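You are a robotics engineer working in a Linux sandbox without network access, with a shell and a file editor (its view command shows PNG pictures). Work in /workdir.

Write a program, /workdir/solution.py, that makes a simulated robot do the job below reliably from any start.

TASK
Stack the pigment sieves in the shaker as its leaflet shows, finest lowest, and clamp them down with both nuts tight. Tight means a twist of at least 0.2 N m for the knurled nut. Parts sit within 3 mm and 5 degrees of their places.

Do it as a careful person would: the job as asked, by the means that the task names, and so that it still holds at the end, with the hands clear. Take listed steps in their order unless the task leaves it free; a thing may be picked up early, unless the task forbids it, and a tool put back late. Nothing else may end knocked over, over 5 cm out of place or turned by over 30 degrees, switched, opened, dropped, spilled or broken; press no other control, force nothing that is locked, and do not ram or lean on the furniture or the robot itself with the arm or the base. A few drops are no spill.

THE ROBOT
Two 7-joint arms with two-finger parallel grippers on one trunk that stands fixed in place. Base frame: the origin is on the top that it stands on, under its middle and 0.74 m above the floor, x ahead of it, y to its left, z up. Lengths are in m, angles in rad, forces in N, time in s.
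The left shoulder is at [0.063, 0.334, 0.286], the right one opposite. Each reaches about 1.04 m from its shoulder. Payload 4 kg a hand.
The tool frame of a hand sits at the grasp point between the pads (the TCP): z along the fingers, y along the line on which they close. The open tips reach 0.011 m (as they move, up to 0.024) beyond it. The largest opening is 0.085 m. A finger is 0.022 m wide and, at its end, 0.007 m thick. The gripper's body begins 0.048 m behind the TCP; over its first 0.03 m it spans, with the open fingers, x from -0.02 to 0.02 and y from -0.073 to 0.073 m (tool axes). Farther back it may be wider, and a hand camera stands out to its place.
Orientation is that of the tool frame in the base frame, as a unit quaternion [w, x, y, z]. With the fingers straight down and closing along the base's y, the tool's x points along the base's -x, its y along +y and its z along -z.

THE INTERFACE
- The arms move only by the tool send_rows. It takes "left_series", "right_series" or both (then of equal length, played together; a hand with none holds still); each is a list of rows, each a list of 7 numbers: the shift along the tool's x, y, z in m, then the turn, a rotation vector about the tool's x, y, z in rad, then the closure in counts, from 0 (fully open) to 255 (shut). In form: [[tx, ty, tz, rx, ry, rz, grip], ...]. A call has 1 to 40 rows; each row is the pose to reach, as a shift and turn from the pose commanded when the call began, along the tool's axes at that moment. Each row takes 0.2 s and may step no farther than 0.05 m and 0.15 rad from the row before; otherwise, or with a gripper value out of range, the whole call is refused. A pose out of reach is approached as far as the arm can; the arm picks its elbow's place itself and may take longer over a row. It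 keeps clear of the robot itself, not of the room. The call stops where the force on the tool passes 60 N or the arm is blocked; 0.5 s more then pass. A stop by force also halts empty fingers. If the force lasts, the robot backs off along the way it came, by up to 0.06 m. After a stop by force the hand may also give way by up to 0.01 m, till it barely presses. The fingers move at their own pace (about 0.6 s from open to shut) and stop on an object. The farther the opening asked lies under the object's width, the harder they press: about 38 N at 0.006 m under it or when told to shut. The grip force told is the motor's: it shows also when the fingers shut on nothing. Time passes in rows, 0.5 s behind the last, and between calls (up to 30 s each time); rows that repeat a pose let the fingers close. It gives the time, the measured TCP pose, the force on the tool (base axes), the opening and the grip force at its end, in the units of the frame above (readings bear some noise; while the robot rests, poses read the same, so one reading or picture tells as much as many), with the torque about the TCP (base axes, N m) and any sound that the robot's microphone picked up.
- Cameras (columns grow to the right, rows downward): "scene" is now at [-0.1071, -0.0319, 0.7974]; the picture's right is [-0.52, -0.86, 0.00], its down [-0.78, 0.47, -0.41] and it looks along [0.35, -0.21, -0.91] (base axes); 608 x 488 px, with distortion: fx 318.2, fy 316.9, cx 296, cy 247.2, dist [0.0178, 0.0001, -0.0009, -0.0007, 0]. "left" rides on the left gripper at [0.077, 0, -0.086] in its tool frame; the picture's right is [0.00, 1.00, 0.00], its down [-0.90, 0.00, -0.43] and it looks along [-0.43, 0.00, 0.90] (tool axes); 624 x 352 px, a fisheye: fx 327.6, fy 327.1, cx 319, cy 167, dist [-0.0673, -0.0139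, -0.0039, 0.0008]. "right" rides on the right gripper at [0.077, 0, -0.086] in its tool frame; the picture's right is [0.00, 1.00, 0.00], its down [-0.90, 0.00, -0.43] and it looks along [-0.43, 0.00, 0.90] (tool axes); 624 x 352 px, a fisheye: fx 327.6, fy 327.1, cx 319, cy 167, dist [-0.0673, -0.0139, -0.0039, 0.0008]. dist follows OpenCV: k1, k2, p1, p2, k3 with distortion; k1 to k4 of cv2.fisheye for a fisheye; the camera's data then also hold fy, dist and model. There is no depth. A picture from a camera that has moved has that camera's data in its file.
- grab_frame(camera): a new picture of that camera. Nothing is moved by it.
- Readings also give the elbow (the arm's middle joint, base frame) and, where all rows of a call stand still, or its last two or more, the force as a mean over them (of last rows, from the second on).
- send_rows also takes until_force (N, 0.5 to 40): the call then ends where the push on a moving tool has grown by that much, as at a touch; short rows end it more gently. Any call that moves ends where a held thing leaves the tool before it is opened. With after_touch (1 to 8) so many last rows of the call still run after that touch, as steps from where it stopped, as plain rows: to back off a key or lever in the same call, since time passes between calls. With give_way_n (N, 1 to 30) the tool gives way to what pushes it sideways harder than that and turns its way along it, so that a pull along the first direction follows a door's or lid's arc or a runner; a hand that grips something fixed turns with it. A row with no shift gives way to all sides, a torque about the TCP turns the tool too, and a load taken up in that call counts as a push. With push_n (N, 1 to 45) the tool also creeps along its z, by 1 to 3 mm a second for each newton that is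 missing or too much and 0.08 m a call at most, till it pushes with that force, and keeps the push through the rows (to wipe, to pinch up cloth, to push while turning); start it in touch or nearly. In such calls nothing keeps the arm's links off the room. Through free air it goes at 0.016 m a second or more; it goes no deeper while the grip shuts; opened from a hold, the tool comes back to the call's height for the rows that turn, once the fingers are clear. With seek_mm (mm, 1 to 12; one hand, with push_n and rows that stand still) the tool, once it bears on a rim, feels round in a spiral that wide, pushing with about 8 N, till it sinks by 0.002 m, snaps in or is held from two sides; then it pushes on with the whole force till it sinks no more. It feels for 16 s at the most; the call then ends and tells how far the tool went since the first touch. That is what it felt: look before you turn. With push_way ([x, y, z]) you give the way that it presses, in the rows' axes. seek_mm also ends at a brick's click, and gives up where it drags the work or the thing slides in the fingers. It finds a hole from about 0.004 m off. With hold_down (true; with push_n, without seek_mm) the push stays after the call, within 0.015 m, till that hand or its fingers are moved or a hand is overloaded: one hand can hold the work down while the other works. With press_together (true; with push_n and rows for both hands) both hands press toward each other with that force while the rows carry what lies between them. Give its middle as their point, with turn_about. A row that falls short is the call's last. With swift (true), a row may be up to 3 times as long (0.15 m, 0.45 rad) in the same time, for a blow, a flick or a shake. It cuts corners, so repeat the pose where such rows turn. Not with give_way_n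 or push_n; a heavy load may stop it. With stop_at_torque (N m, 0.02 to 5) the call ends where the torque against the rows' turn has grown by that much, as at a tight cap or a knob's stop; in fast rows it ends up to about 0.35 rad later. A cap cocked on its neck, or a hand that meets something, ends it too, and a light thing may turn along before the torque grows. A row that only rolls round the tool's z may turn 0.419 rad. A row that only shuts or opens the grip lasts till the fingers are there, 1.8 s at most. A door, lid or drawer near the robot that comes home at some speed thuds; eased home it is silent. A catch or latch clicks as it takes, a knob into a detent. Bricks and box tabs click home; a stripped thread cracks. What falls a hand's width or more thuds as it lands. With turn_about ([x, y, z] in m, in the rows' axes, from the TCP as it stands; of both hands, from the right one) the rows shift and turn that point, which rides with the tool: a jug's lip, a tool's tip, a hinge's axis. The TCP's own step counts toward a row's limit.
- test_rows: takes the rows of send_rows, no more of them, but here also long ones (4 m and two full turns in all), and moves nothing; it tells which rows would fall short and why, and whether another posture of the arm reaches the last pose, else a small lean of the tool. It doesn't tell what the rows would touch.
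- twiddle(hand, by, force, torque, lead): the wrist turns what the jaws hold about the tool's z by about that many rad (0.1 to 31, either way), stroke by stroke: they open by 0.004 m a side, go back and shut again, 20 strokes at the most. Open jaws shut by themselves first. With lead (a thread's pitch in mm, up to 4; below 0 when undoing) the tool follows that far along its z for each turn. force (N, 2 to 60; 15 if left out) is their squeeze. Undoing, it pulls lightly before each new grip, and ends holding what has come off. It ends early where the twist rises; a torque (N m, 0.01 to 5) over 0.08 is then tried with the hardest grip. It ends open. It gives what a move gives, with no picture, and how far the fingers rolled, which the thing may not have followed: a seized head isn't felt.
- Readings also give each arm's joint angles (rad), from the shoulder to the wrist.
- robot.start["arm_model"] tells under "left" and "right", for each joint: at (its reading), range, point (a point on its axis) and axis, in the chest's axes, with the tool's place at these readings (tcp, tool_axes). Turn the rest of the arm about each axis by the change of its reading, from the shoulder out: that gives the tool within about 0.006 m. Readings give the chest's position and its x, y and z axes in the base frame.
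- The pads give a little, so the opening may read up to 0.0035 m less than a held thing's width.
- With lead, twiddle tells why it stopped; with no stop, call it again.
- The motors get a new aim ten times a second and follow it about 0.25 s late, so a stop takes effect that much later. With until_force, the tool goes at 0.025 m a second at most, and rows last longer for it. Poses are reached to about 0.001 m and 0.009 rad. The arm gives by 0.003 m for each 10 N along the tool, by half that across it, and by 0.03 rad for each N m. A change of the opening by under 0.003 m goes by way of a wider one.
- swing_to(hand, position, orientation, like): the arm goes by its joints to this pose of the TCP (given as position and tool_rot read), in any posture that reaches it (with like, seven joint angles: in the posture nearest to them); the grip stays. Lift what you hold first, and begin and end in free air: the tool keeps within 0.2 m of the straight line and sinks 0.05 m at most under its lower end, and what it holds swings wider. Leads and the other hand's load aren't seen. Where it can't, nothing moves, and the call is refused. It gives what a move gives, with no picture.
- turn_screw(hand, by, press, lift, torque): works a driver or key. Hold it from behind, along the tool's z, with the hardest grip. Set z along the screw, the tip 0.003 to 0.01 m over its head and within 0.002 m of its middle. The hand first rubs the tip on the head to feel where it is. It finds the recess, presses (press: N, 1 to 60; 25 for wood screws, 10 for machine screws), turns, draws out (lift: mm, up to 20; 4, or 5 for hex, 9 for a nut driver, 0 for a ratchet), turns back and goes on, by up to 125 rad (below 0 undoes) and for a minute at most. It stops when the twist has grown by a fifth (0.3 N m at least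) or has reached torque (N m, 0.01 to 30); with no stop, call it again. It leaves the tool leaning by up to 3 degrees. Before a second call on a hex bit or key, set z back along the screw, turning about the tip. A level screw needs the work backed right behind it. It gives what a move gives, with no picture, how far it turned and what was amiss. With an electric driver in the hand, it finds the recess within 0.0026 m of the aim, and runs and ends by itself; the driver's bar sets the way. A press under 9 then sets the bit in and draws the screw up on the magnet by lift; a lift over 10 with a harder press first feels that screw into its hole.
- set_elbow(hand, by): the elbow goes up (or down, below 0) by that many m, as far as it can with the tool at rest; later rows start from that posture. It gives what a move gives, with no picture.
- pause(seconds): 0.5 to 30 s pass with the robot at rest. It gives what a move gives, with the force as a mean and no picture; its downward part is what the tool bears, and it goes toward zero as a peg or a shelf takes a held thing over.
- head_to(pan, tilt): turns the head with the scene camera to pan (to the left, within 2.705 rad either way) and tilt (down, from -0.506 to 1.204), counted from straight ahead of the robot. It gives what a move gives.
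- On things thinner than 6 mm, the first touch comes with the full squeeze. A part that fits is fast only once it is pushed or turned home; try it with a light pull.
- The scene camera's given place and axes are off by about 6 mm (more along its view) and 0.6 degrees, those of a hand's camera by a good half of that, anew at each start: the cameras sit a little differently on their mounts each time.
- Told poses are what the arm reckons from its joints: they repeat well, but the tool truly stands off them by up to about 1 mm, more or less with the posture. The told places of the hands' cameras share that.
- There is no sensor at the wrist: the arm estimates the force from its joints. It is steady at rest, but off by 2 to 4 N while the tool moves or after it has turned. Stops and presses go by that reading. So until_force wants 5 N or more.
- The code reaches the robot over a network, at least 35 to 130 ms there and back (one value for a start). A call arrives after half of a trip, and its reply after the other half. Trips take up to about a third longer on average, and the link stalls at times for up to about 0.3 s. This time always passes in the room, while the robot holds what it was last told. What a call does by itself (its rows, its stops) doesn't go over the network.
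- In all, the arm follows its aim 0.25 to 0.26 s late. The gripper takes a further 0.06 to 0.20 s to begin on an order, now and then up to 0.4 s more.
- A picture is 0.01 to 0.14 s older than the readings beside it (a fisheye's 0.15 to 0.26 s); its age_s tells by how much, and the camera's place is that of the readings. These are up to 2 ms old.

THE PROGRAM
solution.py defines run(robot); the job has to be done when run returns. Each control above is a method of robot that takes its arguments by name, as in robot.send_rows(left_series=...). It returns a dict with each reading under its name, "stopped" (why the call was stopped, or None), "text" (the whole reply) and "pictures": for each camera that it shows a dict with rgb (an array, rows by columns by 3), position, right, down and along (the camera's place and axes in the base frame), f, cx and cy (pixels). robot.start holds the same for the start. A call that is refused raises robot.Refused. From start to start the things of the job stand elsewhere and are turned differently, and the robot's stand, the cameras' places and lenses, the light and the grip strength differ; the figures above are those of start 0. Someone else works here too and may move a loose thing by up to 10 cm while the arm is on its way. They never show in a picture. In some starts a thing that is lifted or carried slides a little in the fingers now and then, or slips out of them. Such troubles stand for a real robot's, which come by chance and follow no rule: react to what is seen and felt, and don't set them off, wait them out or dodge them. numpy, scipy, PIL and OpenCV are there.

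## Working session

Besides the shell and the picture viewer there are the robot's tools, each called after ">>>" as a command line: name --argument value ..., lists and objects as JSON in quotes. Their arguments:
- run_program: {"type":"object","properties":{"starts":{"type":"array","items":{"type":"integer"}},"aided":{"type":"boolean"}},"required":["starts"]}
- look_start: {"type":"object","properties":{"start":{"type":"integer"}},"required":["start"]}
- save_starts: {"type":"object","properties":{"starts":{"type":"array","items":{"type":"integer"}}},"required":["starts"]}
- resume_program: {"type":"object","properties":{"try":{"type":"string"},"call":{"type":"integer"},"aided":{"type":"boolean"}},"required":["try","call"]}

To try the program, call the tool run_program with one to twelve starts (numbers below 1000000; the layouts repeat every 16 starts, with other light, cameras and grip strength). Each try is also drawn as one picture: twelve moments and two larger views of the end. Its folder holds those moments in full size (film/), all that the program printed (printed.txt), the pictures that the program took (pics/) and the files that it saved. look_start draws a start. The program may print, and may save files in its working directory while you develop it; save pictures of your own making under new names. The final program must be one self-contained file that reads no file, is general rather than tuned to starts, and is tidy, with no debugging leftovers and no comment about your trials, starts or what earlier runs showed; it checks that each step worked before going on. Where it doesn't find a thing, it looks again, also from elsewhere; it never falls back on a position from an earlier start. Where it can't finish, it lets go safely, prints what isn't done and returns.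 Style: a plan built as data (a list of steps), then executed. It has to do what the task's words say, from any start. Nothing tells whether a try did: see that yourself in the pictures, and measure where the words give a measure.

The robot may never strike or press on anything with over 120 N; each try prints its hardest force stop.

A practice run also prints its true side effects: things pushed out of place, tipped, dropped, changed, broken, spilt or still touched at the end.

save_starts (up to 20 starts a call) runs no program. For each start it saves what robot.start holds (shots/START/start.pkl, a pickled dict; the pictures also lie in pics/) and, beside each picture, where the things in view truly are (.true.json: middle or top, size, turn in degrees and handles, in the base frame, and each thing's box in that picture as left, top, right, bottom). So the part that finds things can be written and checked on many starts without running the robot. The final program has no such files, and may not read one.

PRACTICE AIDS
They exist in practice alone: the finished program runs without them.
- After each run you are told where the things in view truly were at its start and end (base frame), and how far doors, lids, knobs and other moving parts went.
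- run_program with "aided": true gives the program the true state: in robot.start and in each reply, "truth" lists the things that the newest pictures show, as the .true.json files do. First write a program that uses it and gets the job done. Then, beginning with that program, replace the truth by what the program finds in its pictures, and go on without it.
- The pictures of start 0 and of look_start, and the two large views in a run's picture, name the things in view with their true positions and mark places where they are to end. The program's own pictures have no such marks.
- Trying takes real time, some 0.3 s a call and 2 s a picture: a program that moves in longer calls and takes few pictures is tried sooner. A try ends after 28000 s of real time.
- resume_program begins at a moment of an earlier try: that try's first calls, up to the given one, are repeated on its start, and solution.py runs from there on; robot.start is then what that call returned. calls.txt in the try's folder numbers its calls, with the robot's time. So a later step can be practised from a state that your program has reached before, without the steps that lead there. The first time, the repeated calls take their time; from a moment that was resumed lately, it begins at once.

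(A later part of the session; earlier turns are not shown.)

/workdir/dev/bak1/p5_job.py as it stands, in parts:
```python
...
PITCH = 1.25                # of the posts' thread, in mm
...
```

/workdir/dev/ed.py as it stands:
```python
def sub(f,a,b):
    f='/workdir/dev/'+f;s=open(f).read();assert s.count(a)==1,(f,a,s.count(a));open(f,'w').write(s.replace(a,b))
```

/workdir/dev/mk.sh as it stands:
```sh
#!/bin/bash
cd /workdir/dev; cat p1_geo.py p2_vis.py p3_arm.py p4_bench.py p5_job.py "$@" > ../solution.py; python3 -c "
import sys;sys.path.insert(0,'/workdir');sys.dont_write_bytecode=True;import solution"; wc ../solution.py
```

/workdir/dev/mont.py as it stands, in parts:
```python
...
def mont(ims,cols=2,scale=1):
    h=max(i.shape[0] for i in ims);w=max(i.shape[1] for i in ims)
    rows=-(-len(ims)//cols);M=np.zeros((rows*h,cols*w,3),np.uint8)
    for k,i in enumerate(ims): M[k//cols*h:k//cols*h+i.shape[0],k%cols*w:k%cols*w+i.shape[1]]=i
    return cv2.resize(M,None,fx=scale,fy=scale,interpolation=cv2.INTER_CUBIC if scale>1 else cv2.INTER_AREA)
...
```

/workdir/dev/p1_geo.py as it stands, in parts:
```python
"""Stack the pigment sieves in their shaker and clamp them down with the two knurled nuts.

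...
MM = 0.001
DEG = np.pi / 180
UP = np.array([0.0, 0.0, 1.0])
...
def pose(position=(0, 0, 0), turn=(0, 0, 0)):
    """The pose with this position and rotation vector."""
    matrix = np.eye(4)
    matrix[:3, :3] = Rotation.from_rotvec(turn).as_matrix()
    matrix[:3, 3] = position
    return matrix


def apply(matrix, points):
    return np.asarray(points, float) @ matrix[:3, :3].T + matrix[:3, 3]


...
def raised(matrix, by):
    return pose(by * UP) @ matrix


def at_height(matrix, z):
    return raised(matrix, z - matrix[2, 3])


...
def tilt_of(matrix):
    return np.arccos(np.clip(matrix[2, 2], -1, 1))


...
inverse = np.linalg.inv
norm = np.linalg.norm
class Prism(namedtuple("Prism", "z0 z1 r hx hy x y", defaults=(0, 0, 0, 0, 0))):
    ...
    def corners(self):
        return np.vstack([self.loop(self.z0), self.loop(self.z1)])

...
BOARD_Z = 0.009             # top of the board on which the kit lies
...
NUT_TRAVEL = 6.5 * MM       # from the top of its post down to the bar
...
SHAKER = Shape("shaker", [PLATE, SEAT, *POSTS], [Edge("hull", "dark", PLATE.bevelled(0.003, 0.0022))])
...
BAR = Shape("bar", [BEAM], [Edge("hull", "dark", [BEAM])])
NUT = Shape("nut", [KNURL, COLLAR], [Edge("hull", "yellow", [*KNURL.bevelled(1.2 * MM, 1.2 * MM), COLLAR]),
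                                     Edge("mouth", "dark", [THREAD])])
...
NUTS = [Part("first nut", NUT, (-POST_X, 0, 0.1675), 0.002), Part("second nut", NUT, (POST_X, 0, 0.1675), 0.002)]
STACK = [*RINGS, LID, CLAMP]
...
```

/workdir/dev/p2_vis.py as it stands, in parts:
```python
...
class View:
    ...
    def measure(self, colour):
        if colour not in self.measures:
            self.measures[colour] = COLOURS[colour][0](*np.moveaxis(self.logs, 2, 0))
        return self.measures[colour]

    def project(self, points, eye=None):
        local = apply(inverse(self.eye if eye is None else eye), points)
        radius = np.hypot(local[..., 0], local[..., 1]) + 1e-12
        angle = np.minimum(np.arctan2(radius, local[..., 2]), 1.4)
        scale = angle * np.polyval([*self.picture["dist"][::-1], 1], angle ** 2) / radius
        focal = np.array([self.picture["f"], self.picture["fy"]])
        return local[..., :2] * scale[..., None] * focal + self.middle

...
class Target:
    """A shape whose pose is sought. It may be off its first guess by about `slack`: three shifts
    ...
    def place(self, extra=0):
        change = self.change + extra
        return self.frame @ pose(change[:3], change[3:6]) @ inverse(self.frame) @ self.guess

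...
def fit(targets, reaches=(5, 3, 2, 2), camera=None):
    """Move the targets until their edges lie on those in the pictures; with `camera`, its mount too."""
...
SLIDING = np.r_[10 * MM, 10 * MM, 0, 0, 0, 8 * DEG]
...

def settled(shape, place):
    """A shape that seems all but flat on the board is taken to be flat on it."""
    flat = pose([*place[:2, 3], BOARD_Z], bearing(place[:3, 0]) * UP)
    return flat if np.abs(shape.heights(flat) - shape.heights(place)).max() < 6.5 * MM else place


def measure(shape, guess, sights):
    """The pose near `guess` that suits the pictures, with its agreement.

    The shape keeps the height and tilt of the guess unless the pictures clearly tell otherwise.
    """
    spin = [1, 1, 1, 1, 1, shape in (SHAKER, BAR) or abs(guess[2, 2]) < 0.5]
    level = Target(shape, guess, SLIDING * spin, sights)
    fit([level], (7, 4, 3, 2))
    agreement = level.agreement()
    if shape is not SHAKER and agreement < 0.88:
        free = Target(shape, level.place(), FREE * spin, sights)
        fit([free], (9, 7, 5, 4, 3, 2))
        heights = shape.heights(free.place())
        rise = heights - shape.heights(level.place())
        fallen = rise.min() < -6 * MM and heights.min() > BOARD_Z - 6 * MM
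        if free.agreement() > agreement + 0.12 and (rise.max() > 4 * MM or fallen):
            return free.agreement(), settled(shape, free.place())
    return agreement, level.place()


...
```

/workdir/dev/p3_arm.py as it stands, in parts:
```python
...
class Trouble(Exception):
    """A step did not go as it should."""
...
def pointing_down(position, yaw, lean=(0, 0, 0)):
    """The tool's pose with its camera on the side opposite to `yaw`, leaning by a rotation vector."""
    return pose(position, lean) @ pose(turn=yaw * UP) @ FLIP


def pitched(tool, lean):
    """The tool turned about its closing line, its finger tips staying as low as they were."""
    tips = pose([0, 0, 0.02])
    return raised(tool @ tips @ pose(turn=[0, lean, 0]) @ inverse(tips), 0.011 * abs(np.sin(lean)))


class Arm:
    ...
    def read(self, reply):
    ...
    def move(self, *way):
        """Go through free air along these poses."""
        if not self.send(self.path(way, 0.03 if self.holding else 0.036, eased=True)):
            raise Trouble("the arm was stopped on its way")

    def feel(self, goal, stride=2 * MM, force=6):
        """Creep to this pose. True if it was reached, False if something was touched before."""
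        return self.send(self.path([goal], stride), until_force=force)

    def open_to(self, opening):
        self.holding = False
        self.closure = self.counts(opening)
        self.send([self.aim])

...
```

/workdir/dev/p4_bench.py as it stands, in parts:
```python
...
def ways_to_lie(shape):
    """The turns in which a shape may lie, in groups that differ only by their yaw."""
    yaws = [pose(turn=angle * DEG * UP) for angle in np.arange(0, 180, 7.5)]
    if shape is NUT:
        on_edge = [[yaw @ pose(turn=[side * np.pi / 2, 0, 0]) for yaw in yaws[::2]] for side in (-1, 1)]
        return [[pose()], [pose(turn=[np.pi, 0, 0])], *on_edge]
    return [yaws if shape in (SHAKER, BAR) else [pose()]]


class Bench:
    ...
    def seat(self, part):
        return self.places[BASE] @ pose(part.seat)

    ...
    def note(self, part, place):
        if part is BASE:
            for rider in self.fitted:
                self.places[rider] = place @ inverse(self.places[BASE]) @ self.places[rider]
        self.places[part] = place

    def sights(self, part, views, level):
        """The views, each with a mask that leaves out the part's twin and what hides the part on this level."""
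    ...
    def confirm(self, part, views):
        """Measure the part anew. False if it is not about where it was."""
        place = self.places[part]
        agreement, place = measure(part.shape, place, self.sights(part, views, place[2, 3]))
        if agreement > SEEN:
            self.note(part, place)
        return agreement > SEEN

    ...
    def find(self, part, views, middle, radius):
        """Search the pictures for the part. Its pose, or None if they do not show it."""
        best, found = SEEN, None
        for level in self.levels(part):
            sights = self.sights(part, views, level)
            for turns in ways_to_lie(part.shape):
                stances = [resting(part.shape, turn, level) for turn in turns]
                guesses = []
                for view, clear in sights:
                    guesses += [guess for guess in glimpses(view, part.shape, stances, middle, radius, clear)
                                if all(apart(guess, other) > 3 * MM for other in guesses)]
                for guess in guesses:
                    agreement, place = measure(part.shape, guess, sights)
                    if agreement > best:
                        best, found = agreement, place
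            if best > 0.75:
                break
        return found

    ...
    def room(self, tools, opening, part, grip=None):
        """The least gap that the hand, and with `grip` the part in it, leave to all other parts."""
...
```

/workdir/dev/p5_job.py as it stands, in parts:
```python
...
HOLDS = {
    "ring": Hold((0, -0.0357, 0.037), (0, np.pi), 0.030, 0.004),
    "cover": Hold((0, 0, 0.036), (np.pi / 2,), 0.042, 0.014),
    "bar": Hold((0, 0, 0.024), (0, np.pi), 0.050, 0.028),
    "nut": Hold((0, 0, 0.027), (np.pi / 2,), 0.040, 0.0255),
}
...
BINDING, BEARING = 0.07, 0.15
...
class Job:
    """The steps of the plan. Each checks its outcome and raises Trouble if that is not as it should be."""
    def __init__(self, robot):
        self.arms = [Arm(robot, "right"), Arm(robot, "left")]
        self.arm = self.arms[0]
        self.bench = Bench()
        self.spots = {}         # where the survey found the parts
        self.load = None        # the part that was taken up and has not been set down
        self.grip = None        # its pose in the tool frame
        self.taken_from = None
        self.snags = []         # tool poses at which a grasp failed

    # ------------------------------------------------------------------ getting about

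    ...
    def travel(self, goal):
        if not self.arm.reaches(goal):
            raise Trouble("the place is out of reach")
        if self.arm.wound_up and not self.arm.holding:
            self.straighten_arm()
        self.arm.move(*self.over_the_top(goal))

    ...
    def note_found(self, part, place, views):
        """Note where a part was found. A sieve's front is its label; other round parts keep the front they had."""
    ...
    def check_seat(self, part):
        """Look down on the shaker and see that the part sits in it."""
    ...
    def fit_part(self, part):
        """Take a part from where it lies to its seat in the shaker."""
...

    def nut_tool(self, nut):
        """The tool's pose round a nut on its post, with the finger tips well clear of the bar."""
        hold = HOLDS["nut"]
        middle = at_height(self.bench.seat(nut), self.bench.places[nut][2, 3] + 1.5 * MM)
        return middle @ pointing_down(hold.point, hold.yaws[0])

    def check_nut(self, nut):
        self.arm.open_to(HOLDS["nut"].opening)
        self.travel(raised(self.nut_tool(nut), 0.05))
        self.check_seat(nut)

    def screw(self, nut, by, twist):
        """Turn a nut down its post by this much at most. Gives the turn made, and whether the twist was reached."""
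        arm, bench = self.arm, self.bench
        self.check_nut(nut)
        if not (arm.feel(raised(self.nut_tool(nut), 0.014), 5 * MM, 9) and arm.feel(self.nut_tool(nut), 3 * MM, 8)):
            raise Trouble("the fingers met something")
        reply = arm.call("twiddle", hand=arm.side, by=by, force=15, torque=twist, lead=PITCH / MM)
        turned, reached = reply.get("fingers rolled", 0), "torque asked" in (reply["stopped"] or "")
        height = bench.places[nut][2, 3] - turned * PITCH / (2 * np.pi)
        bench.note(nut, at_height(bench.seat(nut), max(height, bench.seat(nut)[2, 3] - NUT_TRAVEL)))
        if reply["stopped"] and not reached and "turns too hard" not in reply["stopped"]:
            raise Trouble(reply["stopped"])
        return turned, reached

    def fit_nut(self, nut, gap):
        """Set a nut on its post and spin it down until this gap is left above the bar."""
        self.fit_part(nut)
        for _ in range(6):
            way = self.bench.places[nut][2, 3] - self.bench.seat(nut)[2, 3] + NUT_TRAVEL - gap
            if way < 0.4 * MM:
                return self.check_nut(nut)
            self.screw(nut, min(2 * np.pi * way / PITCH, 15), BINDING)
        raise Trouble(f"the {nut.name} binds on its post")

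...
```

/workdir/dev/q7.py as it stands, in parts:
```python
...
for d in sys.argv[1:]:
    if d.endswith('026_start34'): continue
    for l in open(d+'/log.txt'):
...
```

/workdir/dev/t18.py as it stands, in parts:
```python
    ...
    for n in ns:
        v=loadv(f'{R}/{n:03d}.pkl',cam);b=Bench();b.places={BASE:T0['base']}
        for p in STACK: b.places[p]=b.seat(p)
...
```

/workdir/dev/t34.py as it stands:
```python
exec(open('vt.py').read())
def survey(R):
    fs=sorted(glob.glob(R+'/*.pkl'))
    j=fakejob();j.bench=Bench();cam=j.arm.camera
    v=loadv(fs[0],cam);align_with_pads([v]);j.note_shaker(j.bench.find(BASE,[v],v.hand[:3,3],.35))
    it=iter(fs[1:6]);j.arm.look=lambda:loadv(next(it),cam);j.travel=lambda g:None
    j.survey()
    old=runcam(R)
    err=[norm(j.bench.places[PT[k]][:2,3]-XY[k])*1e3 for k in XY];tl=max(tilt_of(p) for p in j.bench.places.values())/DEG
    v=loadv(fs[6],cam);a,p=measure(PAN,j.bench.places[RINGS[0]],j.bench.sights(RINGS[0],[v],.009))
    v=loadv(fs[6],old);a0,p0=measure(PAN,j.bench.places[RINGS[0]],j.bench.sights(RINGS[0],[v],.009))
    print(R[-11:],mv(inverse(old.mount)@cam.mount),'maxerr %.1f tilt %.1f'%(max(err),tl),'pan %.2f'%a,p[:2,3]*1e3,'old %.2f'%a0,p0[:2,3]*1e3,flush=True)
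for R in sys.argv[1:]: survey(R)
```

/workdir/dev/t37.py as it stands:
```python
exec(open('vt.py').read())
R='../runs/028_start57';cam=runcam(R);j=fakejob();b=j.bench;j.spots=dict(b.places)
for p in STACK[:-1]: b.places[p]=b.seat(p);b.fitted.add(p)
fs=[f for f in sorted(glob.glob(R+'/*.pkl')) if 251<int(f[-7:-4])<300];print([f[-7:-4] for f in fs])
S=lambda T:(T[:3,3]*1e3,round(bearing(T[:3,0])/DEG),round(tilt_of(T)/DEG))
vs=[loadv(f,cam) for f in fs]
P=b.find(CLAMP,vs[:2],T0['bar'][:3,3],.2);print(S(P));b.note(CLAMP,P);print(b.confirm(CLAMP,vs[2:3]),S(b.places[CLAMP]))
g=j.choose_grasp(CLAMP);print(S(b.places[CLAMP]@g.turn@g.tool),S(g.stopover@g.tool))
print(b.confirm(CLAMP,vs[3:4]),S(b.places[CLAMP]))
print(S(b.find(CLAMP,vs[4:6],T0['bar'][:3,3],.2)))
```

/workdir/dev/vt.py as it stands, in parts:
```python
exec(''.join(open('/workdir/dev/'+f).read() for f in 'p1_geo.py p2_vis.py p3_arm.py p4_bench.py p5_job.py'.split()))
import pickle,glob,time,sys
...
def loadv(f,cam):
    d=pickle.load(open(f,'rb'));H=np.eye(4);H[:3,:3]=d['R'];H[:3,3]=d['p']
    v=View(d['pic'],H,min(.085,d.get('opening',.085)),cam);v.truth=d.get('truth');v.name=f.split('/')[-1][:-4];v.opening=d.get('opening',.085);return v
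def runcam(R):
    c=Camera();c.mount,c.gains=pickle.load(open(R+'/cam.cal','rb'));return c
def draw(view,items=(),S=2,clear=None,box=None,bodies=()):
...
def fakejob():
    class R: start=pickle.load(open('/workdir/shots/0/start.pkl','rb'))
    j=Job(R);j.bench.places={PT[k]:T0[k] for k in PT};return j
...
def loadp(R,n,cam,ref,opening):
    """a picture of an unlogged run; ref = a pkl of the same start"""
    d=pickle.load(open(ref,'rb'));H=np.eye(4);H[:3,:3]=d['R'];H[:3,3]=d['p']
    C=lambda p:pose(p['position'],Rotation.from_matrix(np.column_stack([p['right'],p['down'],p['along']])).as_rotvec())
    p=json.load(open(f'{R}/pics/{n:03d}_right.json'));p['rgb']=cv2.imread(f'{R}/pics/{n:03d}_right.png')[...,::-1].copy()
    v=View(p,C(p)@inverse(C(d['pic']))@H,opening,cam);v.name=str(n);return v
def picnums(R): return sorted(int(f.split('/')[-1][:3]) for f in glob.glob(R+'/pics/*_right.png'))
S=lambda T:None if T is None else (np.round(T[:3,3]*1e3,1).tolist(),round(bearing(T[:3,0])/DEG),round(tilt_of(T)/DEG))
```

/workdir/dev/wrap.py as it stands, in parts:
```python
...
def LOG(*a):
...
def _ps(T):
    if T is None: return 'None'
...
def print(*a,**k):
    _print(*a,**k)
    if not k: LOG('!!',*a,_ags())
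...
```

View /workdir/dev/n102.png

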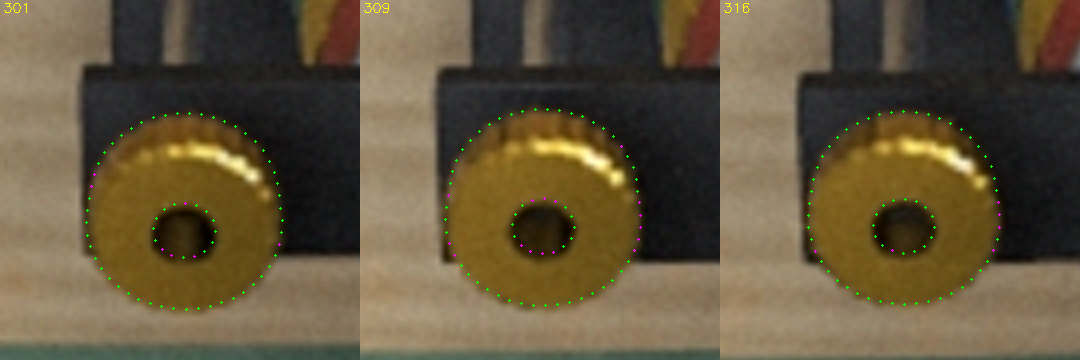

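```bash
cd /workdir/dev && python3 - <<'E'
from ed import sub
sub('p5_job.py','''    def nut_tool(self, nut):
        """The tool's pose round a nut on its post, with the finger tips well clear of the bar."""
        hold = HOLDS["nut"]
        middle = at_height(self.bench.seat(nut), self.bench.places[nut][2, 3] + 1.5 * MM)
        return middle @ pointing_down(hold.point, hold.yaws[0])

    def check_nut(self, nut):
        self.arm.open_to(HOLDS["nut"].opening)
        self.travel(raised(self.nut_tool(nut), 0.05))
        self.check_seat(nut)
''','''    def nut_place(self, nut):
        """The pose of a nut on its post. Its turns tell its height better than a picture does."""
        return raised(self.bench.seat(nut), -self.screwed[nut])

    def nut_tool(self, nut):
        """The tool's pose round a nut on its post, with the finger tips well clear of the bar."""
        hold = HOLDS["nut"]
        return raised(self.nut_place(nut), 1.5 * MM) @ pointing_down(hold.point, hold.yaws[0])

    def check_nut(self, nut):
        self.arm.open_to(HOLDS["nut"].opening)
        self.travel(raised(self.nut_tool(nut), 0.05))
        self.bench.note(nut, self.nut_place(nut))
        self.check_seat(nut)
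''')
sub('p5_job.py','''        arm, bench = self.arm, self.bench
        self.check_nut(nut)
''','''        arm = self.arm
        self.check_nut(nut)
''')
sub('p5_job.py','''        height = bench.places[nut][2, 3] - turned * PITCH / (2 * np.pi)
        bench.note(nut, at_height(bench.seat(nut), max(height, bench.seat(nut)[2, 3] - NUT_TRAVEL)))
''','''        self.screwed[nut] = min(self.screwed[nut] + turned * PITCH / (2 * np.pi), NUT_TRAVEL)
''')
sub('p5_job.py','''        self.fit_part(nut)
        for _ in range(6):
            way = self.bench.places[nut][2, 3] - self.bench.seat(nut)[2, 3] + NUT_TRAVEL - gap
            if way < 0.4 * MM:
                return self.check_nut(nut)
            self.screw(nut, min(2 * np.pi * way / PITCH, 15), BINDING)
''','''        if not self.screwed[nut] or norm((self.bench.places[nut] - self.nut_place(nut))[:3, 3]) > 0.02:
            self.screwed[nut] = 0
            self.fit_part(nut)
        stiff = False
        for _ in range(6):
            way = NUT_TRAVEL - gap - self.screwed[nut]
            if way < (1.5 if stiff else 0.4) * MM:
                return self.check_nut(nut)
            _, stiff = self.screw(nut, min(2 * np.pi * way / PITCH, 15), BINDING)
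''')
sub('p5_job.py','''        self.snags = []         # tool poses at which a grasp failed
''','''        self.snags = []         # tool poses at which a grasp failed
        self.screwed = dict.fromkeys(NUTS, 0)   # how far each nut has gone down its post
''')
E
cat > t39.py <<'E'
exec(open('vt.py').read())
R='../runs/032_start106';R2='../runs/033_start106';cam=runcam(R2);ref=sorted(glob.glob(R2+'/*.pkl'))[0]
ns=[n for n in picnums(R) if n>290]
print([(n,*[round(x) for x in S(loadp(R,n,cam,ref,.04).hand)[0]]) for n in ns])
E
python3 t39.py | tr -d ' '; grep -h "twidd \[.*0.07" ../runs/0[23]*/log.txt | sed 's/.*q=\[[^]]*\] [0-9.]* *//' | sort | uniq -c
```

```text
[(292,272,-391,227),(299,271,-390,254),(303,271,-391,255),(312,270,-391,252),(320,270,-391,249),(324,390,-186,111),(331,391,-186,71),(338,414,-332,224),(341,385,-197,225),(346,364,-231,119),(350,421,-282,226),(354,373,-152,225),(358,364,-231,118),(362,420,-284,225),(365,373,-155,225),(370,363,-231,119),(374,420,-284,225),(377,374,-155,225),(381,364,-230,118),(385,420,-283,226),(389,374,-154,225),(394,362,-231,118),(398,421,-283,225),(401,375,-153,225),(406,361,-232,111),(410,423,-284,225),(413,377,-154,225),(417,358,-231,111),(421,420,-282,224),(425,374,-154,225),(429,365,-225,111),(434,365,-223,115),(447,456,-242,226),(450,402,-116,225),(454,388,-174,112),(470,456,-234,225),(473,399,-110,225),(477,391,-188,111),(484,390,-187,71),(487,271,-271,227),(494,271,-272,253),(498,271,-272,255),(506,271,-271,252),(514,271,-271,249),(521,271,-271,248),(525,271,-391,249),(533,270,-391,248),(540,271,-391,248),(547,272,-271,248),(555,271,-271,248),(562,271,-271,249),(569,271,-391,248),(577,272,-271,249),(581,272,-391,249),(584,272,-331,237)]
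    193 
      1 it turns too hard, or the strokes slip, at about 0.38 N m
    143 the twist at the wrist rose to the torque asked for
```

```bash
cd /workdir/dev && cat > t39.py <<'E'
exec(open('vt.py').read())
R='../runs/032_start106';R2='../runs/033_start106';cam=runcam(R2);ref=sorted(glob.glob(R2+'/*.pkl'))[0]
j=fakejob();b=j.bench;j.spots=dict(b.places)
for p in STACK+NUTS[:1]: b.places[p]=b.seat(p);b.fitted.add(p)
N=NUTS[1];ims=[]
def crop(v,P,h=30,k=5):
    c=np.round(v.project(apply(P,[[0,0,.008]]))[0]).astype(int);return draw(v,[(NUT,P)],k,box=(c[0]-h,c[1]-h,c[0]+h,c[1]+h))
for a,c,d in ((338,341,346),(350,354,358),(398,401,406),(421,425,429)):
    vs=[loadp(R,n,cam,ref,.085) for n in (a,c)];v=loadp(R,d,cam,ref,.04)
    P=b.find(N,vs,np.array([.36,-.25,0]),.2);j.note_found(N,P,vs);P=b.places[N]
    ag,Q=measure(NUT,P,b.sights(N,[v],P[2,3]))
    print(S(P),'%.2f'%measure(NUT,P,b.sights(N,vs,P[2,3]))[0],S(v.hand),'%.2f'%ag,S(Q),'all',S(b.find(N,vs+[v],np.array([.36,-.25,0]),.2)))
    if a==338: ims+=[crop(x,P) for x in vs]+[crop(v,Q,50,3)]
cv2.imwrite('n106.png',mont(ims,3))
E
python3 t39.py
```

```text
([361.7, -231.8, 14.1], 90, 11) 0.67 ([363.8, -230.8, 118.9], 16, 155) 0.50 ([362.1, -231.7, 14.1], 90, 11) all ([366.4, -236.6, 18.0], 55, 57)
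([359.1, -232.1, 31.9], 90, 176) 0.73 ([363.8, -231.1, 118.2], 12, 155) 0.50 ([357.8, -232.3, 31.9], 90, 176) all ([366.0, -236.1, 16.9], 61, 53)
([361.8, -231.7, 13.8], 90, 13) 0.63 ([361.3, -231.6, 110.8], -1, 180) 0.61 ([361.6, -231.4, 13.8], 90, 13) all ([364.3, -234.3, 13.8], 4, 33)
([360.3, -230.9, 9.0], 90, 0) 0.69 ([364.6, -224.7, 111.3], 59, 155) 0.53 ([357.8, -235.4, 9.0], 90, 0) all ([365.2, -235.9, 15.0], 9, 43)
```

View /workdir/dev/n106.png

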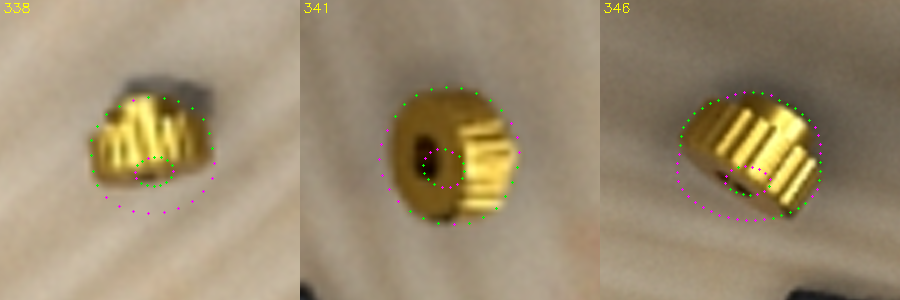

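```bash
cd /workdir/dev && grep -ho "nut\[[0-9]*,-[0-9]*,[0-9][0-9]\]y[-0-9]*t[0-9]*" ../runs/0[23]*/log.txt | sed 's/.*,\([0-9]*\)\]y.*t/z\1 t/' | awk '{t=substr($2,2)+0; if(t>10&&t<170) print}' | sort | uniq -c | tr '\n' ';'; python3 - <<'E'
from ed import sub
sub('p4_bench.py','''        on_edge = [[yaw @ pose(turn=[side * np.pi / 2, 0, 0]) for yaw in yaws[::2]] for side in (-1, 1)]
        return [[pose()], [pose(turn=[np.pi, 0, 0])], *on_edge]
''','''        toppled = [[yaw @ pose(turn=[tilt * DEG, 0, 0]) for yaw in yaws[::2]] for tilt in (-90, 90, -48, 48)]
        return [[pose()], [pose(turn=[np.pi, 0, 0])], *toppled]
''')
sub('p4_bench.py','''    if shape is NUT:
''','''    if shape is NUT:        # upright, upside down, on its knurl, or propped on its collar
''')
E
time python3 t39.py
```

```text
      1 z11 t48;      2 z20 t48;     18 z21 t90;      4 z36 t90;      1 z45 t48;      1 z55 t90;      1 z55 t91;      7 z56 t90;      1 z70 t90;      2 z71 t90;      1 z71 t91;([366.2, -232.1, 15.2], 89, 41) 0.71 ([363.8, -230.8, 118.9], 16, 155) 0.61 ([366.2, -232.3, 15.2], 89, 41) all ([366.4, -236.6, 18.0], 55, 57)
([359.1, -232.1, 31.9], 90, 176) 0.73 ([363.8, -231.1, 118.2], 12, 155) 0.50 ([357.8, -232.3, 31.9], 90, 176) all ([366.0, -236.1, 16.9], 61, 53)
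([366.2, -232.4, 14.6], 88, 44) 0.76 ([361.3, -231.6, 110.8], -1, 180) 0.89 ([365.6, -234.2, 15.0], 88, 48) all ([365.9, -234.0, 15.6], 93, 45)
([366.5, -231.4, 15.5], 93, 45) 0.71 ([364.6, -224.7, 111.3], 59, 155) 0.86 ([367.2, -233.3, 17.9], 94, 44) all ([365.4, -236.1, 15.1], 60, 48)
real	1m3.607s
user	1m3.506s
sys	0m0.232s
```

```bash
cd /workdir/dev && cat x_drop.py
```

```text
# ---- dev only: lets go of parts on the way, to practise the recovery
import zlib as _z
_RNG=None;_TODO={}
_run2=run
def run(robot):
    global _RNG
    _RNG=np.random.default_rng(_z.crc32(robot.start['pictures']['scene']['rgb'].tobytes())+_SEED)
    if _RNG.random()<_SHARE:
        for i in _RNG.choice(_POOL,_NDROP,replace=False): _TODO[STACK[i]]='drop'
        if _RNG.random()<_BAR: _TODO[CLAMP]='drop'
        _TODO[NUTS[0]],_TODO[NUTS[1]]=_RNG.permutation(_NUTMODES)
    _run2(robot)
_carry=Job.carry
def _bad_carry(self,goal):
    mode=_TODO.pop(self.load,None);arm=self.arm
    if not mode: return _carry(self,goal)
    ways=[];arm.move=lambda *w:ways.append(w);_carry(self,goal);del arm.move
    poses=arm.path(ways[0],.03,eased=True);f=_RNG.uniform(.1,_FMAX if mode=='drop' else .3);k=max(1,int(f*len(poses)))
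    LOG('## inject',mode,self.load.name,round(f,2),_ps(poses[min(k,len(poses)-1)]@self.grip))
    if mode=='tumble':
        arm.move(poses[k],pitched(raised(poses[k],.01),_RNG.uniform(50,58)*DEG*(1 if abs(poses[k][1,0])>.7 else -1)));poses=[arm.aim]*3;k=0
    poses=poses[:k+3]
    if len(poses)>40: n=len(poses)-40;arm.send(poses[:n]);poses=poses[n:];k-=n
    st=[inverse(arm.aim)@t for t in poses]
    rows=[[*s[:3,3].tolist(),*turn_of(s).tolist(),255 if i<k else arm.counts(arm.opening+.010)] for i,s in enumerate(st)]
    arm.holding=False;arm.call('send_rows',right_series=rows)
    if mode=='tumble': arm.closure=rows[-1][-1];arm.move(raised(arm.aim,.03))
    raise Trouble('injected drop')
Job.carry=_bad_carry
```

```bash
cd /workdir/dev && python3 - <<'E'
from ed import sub
sub('p4_bench.py','for tilt in (-90, 90, -48, 48)]','for tilt in (90, 48)]')
sub('p2_vis.py','''def settled(shape, place):''','''def lies_aslant(place):
    return abs(place[2, 2]) < 0.9


def swivelled(shape, guess, sights):
    """The guess, swivelled on the spot to the heading that suits the pictures best."""
    middle = pose(apply(guess, shape.solids[0].corners().mean(0)))
    targets = [Target(shape, middle @ pose(turn=angle * DEG * UP) @ inverse(middle) @ guess, SLIDING, sights, middle)
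               for angle in range(0, 360, 30)]
    for target in targets:
        fit([target], (7, 4, 3, 2))
    return max(targets, key=Target.agreement).place()


def settled(shape, place):''')
sub('p2_vis.py','shape in (SHAKER, BAR) or abs(guess[2, 2]) < 0.5]','shape in (SHAKER, BAR) or lies_aslant(guess)]')
sub('p4_bench.py','''                for guess in guesses:
                    agreement''','''                for guess in guesses:
                    if lies_aslant(guess):
                        guess = swivelled(part.shape, guess, sights)
                    agreement''')
E
time python3 t39.py
```

```text
([365.5, -236.6, 15.1], 73, 48) 0.86 ([363.8, -230.8, 118.9], 16, 155) 0.78 ([364.7, -236.1, 15.1], 74, 48) all ([365.5, -235.6, 15.1], -118, 48)
([365.6, -235.7, 15.1], 74, 48) 0.83 ([363.8, -231.1, 118.2], 12, 155) 0.75 ([365.1, -236.0, 15.1], 74, 48) all ([365.3, -236.0, 15.1], -121, 48)
([365.5, -236.3, 15.1], 73, 48) 0.89 ([361.3, -231.6, 110.8], -1, 180) 0.88 ([365.2, -235.0, 15.1], 74, 48) all ([365.3, -234.9, 15.1], -121, 48)
([365.3, -236.3, 15.1], 72, 48) 0.89 ([364.6, -224.7, 111.3], 59, 155) 0.87 ([365.4, -236.4, 15.1], 76, 48) all ([365.4, -236.2, 15.1], -121, 48)
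real	0m23.977s
user	0m24.035s
sys	0m0.118s
```

View /workdir/dev/n106.png

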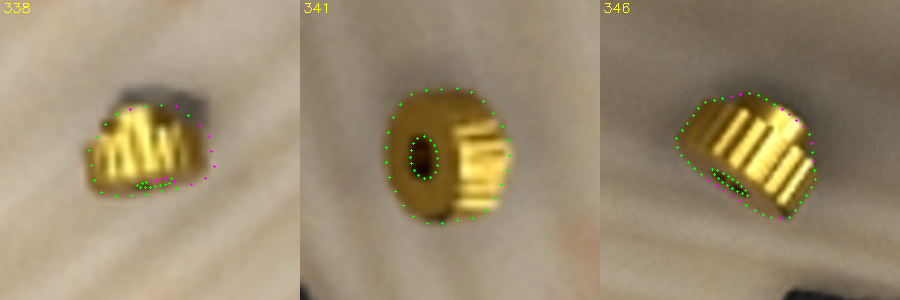

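```bash
cd /workdir/dev && cat > t40.py <<'E'
exec(open('vt.py').read())
import re
for R in sys.argv[1:]:
    if R.endswith('026_start34'): continue
    L=open(R+'/log.txt').read().splitlines();cam=runcam(R);out=[]
    for i,l in enumerate(L):
        m=re.match(r'  find (first|second) nut (\S+)',l)
        if not m or i<150: continue
        ns=[int(re.match(r'#(\d+)',x)[1]) for x in L[:i] if ' PIC' in x][-2:]
        vs=[loadv(f'{R}/{n:03d}.pkl',cam) for n in ns]
        j=fakejob();b=j.bench
        for p in STACK: b.places[p]=b.seat(p);b.fitted.add(p)
        N=NUTS[m[1]=='second']
        if m[2]=='None': continue
        old=np.array([float(x) for x in re.match(r'\[(.*)\]',m[2])[1].split(',')])/1e3
        nuts=sorted([t for t in vs[-1].truth if t['name']=='knurled nut'],key=lambda t:norm(np.array(t['centre'])-old))
        if not nuts: continue
        O=NUTS[m[1]!='second']
        b.places[O]=pose(np.array(nuts[1]['centre'])-[0,0,.0075]) if len(nuts)>1 else b.seat(O)
        t=nuts[0];t0=time.time();P=b.find(N,vs,old+[.02,.02,0],.2);dt=time.time()-t0
        if P is None: out.append(f"t{t['tilt']}:NONE");continue
        e=norm(apply(P,[0,0,.0075])-t['centre'])*1e3;a=measure(NUT,P,b.sights(N,vs,P[2,3]))[0]
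        if t['tilt']>5 or e>2.5 or tilt_of(P)>.1: out.append(f"t{t['tilt']}:{tilt_of(P)/DEG:.0f},e{e:.1f},a{a:.2f},{dt:.0f}s")
        else: out.append('.')
    if out: print(R[-11:],*out,flush=True)
E
ls -d ../runs/02[5-8]_* ../runs/03[01]_* | xargs -P 2 -n 11 python3 t40.py
```

```text
026_start35 . t48:48,e1.5,a0.85,2s t48:48,e1.7,a0.83,2s t48:48,e2.1,a0.82,2s t48:48,e1.8,a0.82,2s .
025_start17 t90:90,e0.7,a0.71,8s t90:90,e0.9,a0.84,2s . .
026_start36 t180:180,e0.8,a1.00,2s t90:90,e0.7,a0.84,2s . .
026_start37 .
026_start38 .
026_start40 . t180:180,e0.9,a1.00,2s t90:90,e1.2,a0.85,2s .
026_start41 .
027_start45 .
028_start46 t90:90,e0.9,a0.81,2s .
028_start47 t90:48,e2.2,a0.54,2s t180:180,e0.6,a1.00,2s t90:90,e0.8,a0.91,2s .
028_start54 .
025_start23 . t0:0,e7.1,a0.89,5s t0:90,e5.0,a0.66,9s t0:90,e6.2,a0.48,11s t0:90,e195.5,a0.70,11s t0:48,e209.5,a0.53,2s
028_start55 t90:90,e1.2,a0.79,2s . t90:90,e2.2,a0.83,2s .
028_start56 t90:90,e0.7,a0.94,2s .
030_start57 .
030_start59 .
030_start61 .
030_start62 .
030_start63 . . .
030_start64 . .
031_start69 .
025_start24 . t0:0,e7.6,a0.92,5s t48:48,e11.5,a0.95,1s t0:0,e13.5,a0.89,5s t48:48,e11.5,a0.97,1s t0:0,e13.9,a0.91,5s t48:48,e11.5,a0.95,2s t0:0,e13.6,a0.91,5s t48:48,e11.5,a0.87,1s .
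031_start72 t48:48,e1.0,a0.81,2s t180:180,e0.6,a1.00,2s t90:90,e0.8,a0.88,2s . .
025_start26 . t180:180,e1.0,a1.00,2s t90:90,e0.8,a0.78,2s .
025_start28 t90:90,e0.9,a0.71,9s . . .
025_start31 t90:90,e1.7,a0.80,2s t90:90,e1.9,a0.84,2s t180:180,e1.4,a1.00,2s t90:90,e1.7,a0.72,9s . .
026_start33 . .
```

```bash
cd /workdir/dev && cat > t41.py <<'E'
exec(open('vt.py').read())
import re
for R in sys.argv[1:]:
    L=open(R+'/log.txt').read().splitlines();cam=runcam(R);print(R)
    for i,l in enumerate(L):
        m=re.match(r'  find (first|second) nut (\S+)',l)
        if not m or i<150 or m[2]=='None': continue
        ns=[int(re.match(r'#(\d+)',x)[1]) for x in L[:i] if ' PIC' in x][-2:]
        vs=[loadv(f'{R}/{n:03d}.pkl',cam) for n in ns]
        old=np.array([float(x) for x in re.match(r'\[(.*)\]',m[2])[1].split(',')])/1e3
        tr=[min([t for t in v.truth if t['name']=='knurled nut'],key=lambda t:norm(np.array(t['centre'])-old),default={'centre':None,'tilt':None}) for v in vs]
        j=fakejob();b=j.bench
        for p in STACK+NUTS: b.places[p]=b.seat(p);b.fitted.add(p)
        N=NUTS[m[1]=='second'];res=[]
        for lev in (BOARD_Z,0.0):
            b.levels=lambda p:[lev];P=b.find(N,vs,old,.1)
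            res.append(None if P is None else (S(P),round(measure(NUT,P,b.sights(N,vs,lev))[0],2)))
        print(str([ns,[(t['centre'],t['tilt']) for t in tr],[[round(x) for x in S(v.eye)[0][:2]] for v in vs],res]).replace(' ','').replace('np.float64',''))
E
python3 t41.py ../runs/025_start2[34] ../runs/028_start47
```

```text
../runs/025_start23
[[255,262],[([0.35,-0.419,0.017],0),([0.35,-0.419,0.017],0)],[[406,-573],[479,-307]],[(([350.3,-418.3,9.0],0,0),(0.99)),(([351.1,-418.2,9.0],0,0),(0.99))]]
[[319,323],[([0.271,-0.39,0.179],0),([0.271,-0.39,0.179],0)],[[394,-381],[317,-116]],[None,None]]
[[338,342],[([0.268,-0.404,0.179],0),([0.268,-0.404,0.179],0)],[[313,-545],[386,-280]],[None,None]]
[[361,365],[([0.265,-0.406,0.179],0),([0.265,-0.406,0.179],0)],[[295,-566],[390,-308]],[None,None]]
[[386,390],[([0.26,-0.436,0.179],0),([0.26,-0.436,0.179],0)],[[289,-566],[385,-307]],[None,None]]
[[405,409],[([0.256,-0.461,0.179],0),([0.256,-0.461,0.179],0)],[[260,-601],[392,-359]],[(([216.1,-334.4,15.1],149,48),(0.81)),(([208.3,-320.0,12.7],75,90),(0.88))]]
../runs/025_start24
[[242,249],[([0.353,-0.398,0.017],0),([0.353,-0.398,0.017],0)],[[409,-549],[464,-279]],[(([353.5,-397.3,9.0],0,0),(1.0)),(([353.9,-396.8,9.0],0,0),(1.0))]]
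[[306,310],[([0.271,-0.39,0.179],0),([0.271,-0.39,0.179],0)],[[395,-378],[317,-116]],[None,None]]
[[329,333],[([0.476,-0.225,0.011],48),([0.476,-0.225,0.011],48)],[[386,-276],[428,-429]],[(([465.8,-236.7,21.7],119,90),(0.82)),(([469.6,-226.5,6.1],100,48),(0.89))]]
[[342,346],[([0.267,-0.392,0.179],0),([0.267,-0.392,0.179],0)],[[482,-261],[348,-20]],[None,None]]
[[358,362],[([0.476,-0.225,0.011],48),([0.476,-0.225,0.011],48)],[[388,-270],[432,-422]],[(([468.8,-233.3,15.1],103,48),(0.97)),(([469.9,-226.9,6.1],100,48),(0.95))]]
[[370,374],[([0.267,-0.392,0.179],0),([0.267,-0.392,0.179],0)],[[486,-255],[350,-16]],[None,None]]
[[389,393],[([0.476,-0.225,0.011],48),([0.476,-0.225,0.011],48)],[[387,-269],[432,-422]],[(([468.1,-232.6,15.1],99,48),(0.97)),None]]
[[402,406],[([0.267,-0.392,0.179],0),([0.267,-0.392,0.179],0)],[[486,-254],[350,-15]],[None,None]]
[[418,422],[([0.476,-0.225,0.011],48),([0.476,-0.225,0.011],48)],[[387,-270],[433,-421]],[(([468.2,-232.3,15.1],97,48),(0.87)),(([469.8,-224.2,6.1],87,48),(0.96))]]
[[443,447],[([0.391,-0.18,0.017],0),([0.391,-0.18,0.017],0)],[[519,-280],[408,-30]],[(([390.8,-180.0,9.0],0,0),(1.0)),(([391.1,-179.9,9.0],0,0),(1.0))]]
../runs/028_start47
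[[325,331],[([0.336,-0.382,0.021],90),([0.336,-0.382,0.021],90)],[[407,-535],[456,-274]],[(([339.9,-380.9,15.1],-90,48),(0.89)),(([343.0,-383.7,20.7],-107,90),(0.86))]]
[[351,354],[([0.39,-0.47,0.017],180),([0.39,-0.47,0.017],180)],[[415,-616],[512,-368]],[(([389.7,-469.8,24.0],0,180),(1.0)),(([389.7,-469.9,24.1],0,179),(1.0))]]
[[373,376],[([0.389,-0.469,0.021],90),([0.389,-0.469,0.021],90)],[[415,-617],[512,-367]],[(([389.7,-461.7,21.7],-3,90),(0.91)),(([389.6,-461.6,20.9],-4,90),(0.93))]]
[[395,401],[([0.391,-0.472,0.017],0),([0.391,-0.472,0.017],0)],[[410,-626],[515,-379]],[(([391.0,-471.8,9.0],0,0),(1.0)),(([391.7,-471.1,9.0],0,0),(1.0))]]
```

```bash
cd /workdir/dev && python3 - <<'E'
from ed import sub
sub('p4_bench.py','''        place = self.places[part]
        agreement, place = measure(part.shape, place, self.sights(part, views, place[2, 3]))
''','''        place = self.places[part]
        agreement, place = measure(part.shape, place, self.sights(part, views, place[2, 3]))
''')
sub('p4_bench.py','''                for guess in guesses:
                    if lies_aslant(guess):
                        guess = swivelled(part.shape, guess, sights)
                    agreement, place = measure(part.shape, guess, sights)
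''','''                for guess in guesses:
                    own_sights = self.sights(part, views, guess[2, 3])
                    if lies_aslant(guess):
                        guess = swivelled(part.shape, guess, own_sights)
                    agreement, place = measure(part.shape, guess, own_sights)
''')
E
ls -d ../runs/025_start{17,26,28,31} ../runs/02[68]_* ../runs/031_start72 | xargs -P 2 -n 10 python3 t40.py | grep t[0-9]*:; time python3 t34.py ../runs/031_start6[789]; python3 t37.py | tail -1
```

```text
026_start40 . t180:180,e0.9,a1.00,2s t90:90,e1.2,a0.85,2s .
028_start46 t90:90,e0.9,a0.81,2s .
025_start17 t90:92,e1.1,a0.71,10s t90:90,e0.9,a0.84,2s . .
028_start47 t90:90,e0.8,a0.80,2s t180:180,e0.6,a1.00,2s t90:90,e0.8,a0.91,2s .
025_start26 . t180:180,e1.0,a1.00,2s t90:90,e0.8,a0.78,2s .
028_start55 t90:90,e1.2,a0.79,2s . t90:90,e2.2,a0.83,3s .
028_start56 t90:90,e0.7,a0.94,2s .
025_start28 t90:90,e0.9,a0.71,10s . . .
031_start72 t48:48,e1.0,a0.81,2s t180:180,e0.6,a1.00,2s t90:90,e0.8,a0.88,2s . .
025_start31 t90:90,e1.7,a0.79,2s t90:90,e1.9,a0.84,2s t180:180,e1.4,a1.00,2s t90:90,e1.7,a0.72,10s . .
026_start35 . t48:48,e1.5,a0.85,2s t48:48,e1.7,a0.83,2s t48:48,e2.1,a0.82,2s t48:48,e1.8,a0.82,2s .
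026_start36 t180:180,e0.8,a1.00,2s t90:90,e0.7,a0.84,2s . .
031_start67 [ 0. -0.  0. -0. -0.  0.] maxerr 0.5 tilt 0.0 pan 1.00 [206.29 -84.75] old 1.00 [206.29 -84.75]
031_start68 [-0.  0.  0.  0.  0. -0.] maxerr 1.2 tilt 0.0 pan 1.00 [206.21 -85.21] old 1.00 [206.22 -85.21]
031_start69 [ 0. -0.  0. -0. -0.  0.] maxerr 2.8 tilt 0.0 pan 1.00 [207.   -83.71] old 1.00 [207.   -83.71]
(array([ 375.92, -330.22,    9.  ]), 90, 0)
real	1m47.539s
user	1m48.668s
sys	0m0.764s
```

```bash
cd /workdir/dev && cat > x_prop.py <<'E'

# ---- dev only: leaves nuts propped or tumbled
import zlib as _z
_RNG=None;_TODO={}
_run2=run
def run(robot):
    global _RNG
    _RNG=np.random.default_rng(_z.crc32(robot.start['pictures']['scene']['rgb'].tobytes())+1)
    _TODO.update({NUTS[0]:[.002,.002],NUTS[1]:[.002,.03]})
    _run2(robot)
_insert=Job.insert
def _bad_insert(self):
    arm=self.arm;part=self.load
    if not _TODO.get(part): return _insert(self)
    h=_TODO[part].pop(0)
    while True:
        P=pose([_RNG.uniform(.345,.39),_RNG.uniform(-.47,-.19),BOARD_Z+h],_RNG.uniform(0,6.28)*UP)
        t=pitched(P@inverse(self.grip),_RNG.choice([-47,47])*DEG);ts=[t,raised(t,.04),raised(t,.08),at_height(t,.245)]
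        if all(map(arm.reaches,ts)) and self.bench.room(ts,.04,part,self.grip)>.012: break
    LOG('## inject',part.name,_ps(t@self.grip))
    self.travel(raised(t,.03));arm.feel(t,4*MM);arm.open_to(.04);arm.move(raised(t,.06))
    raise Trouble('injected prop')
Job.insert=_bad_insert
E
./mk.sh wrap.py x_prop.py
```

```text
 1431  8288 70416 ../solution.py
```

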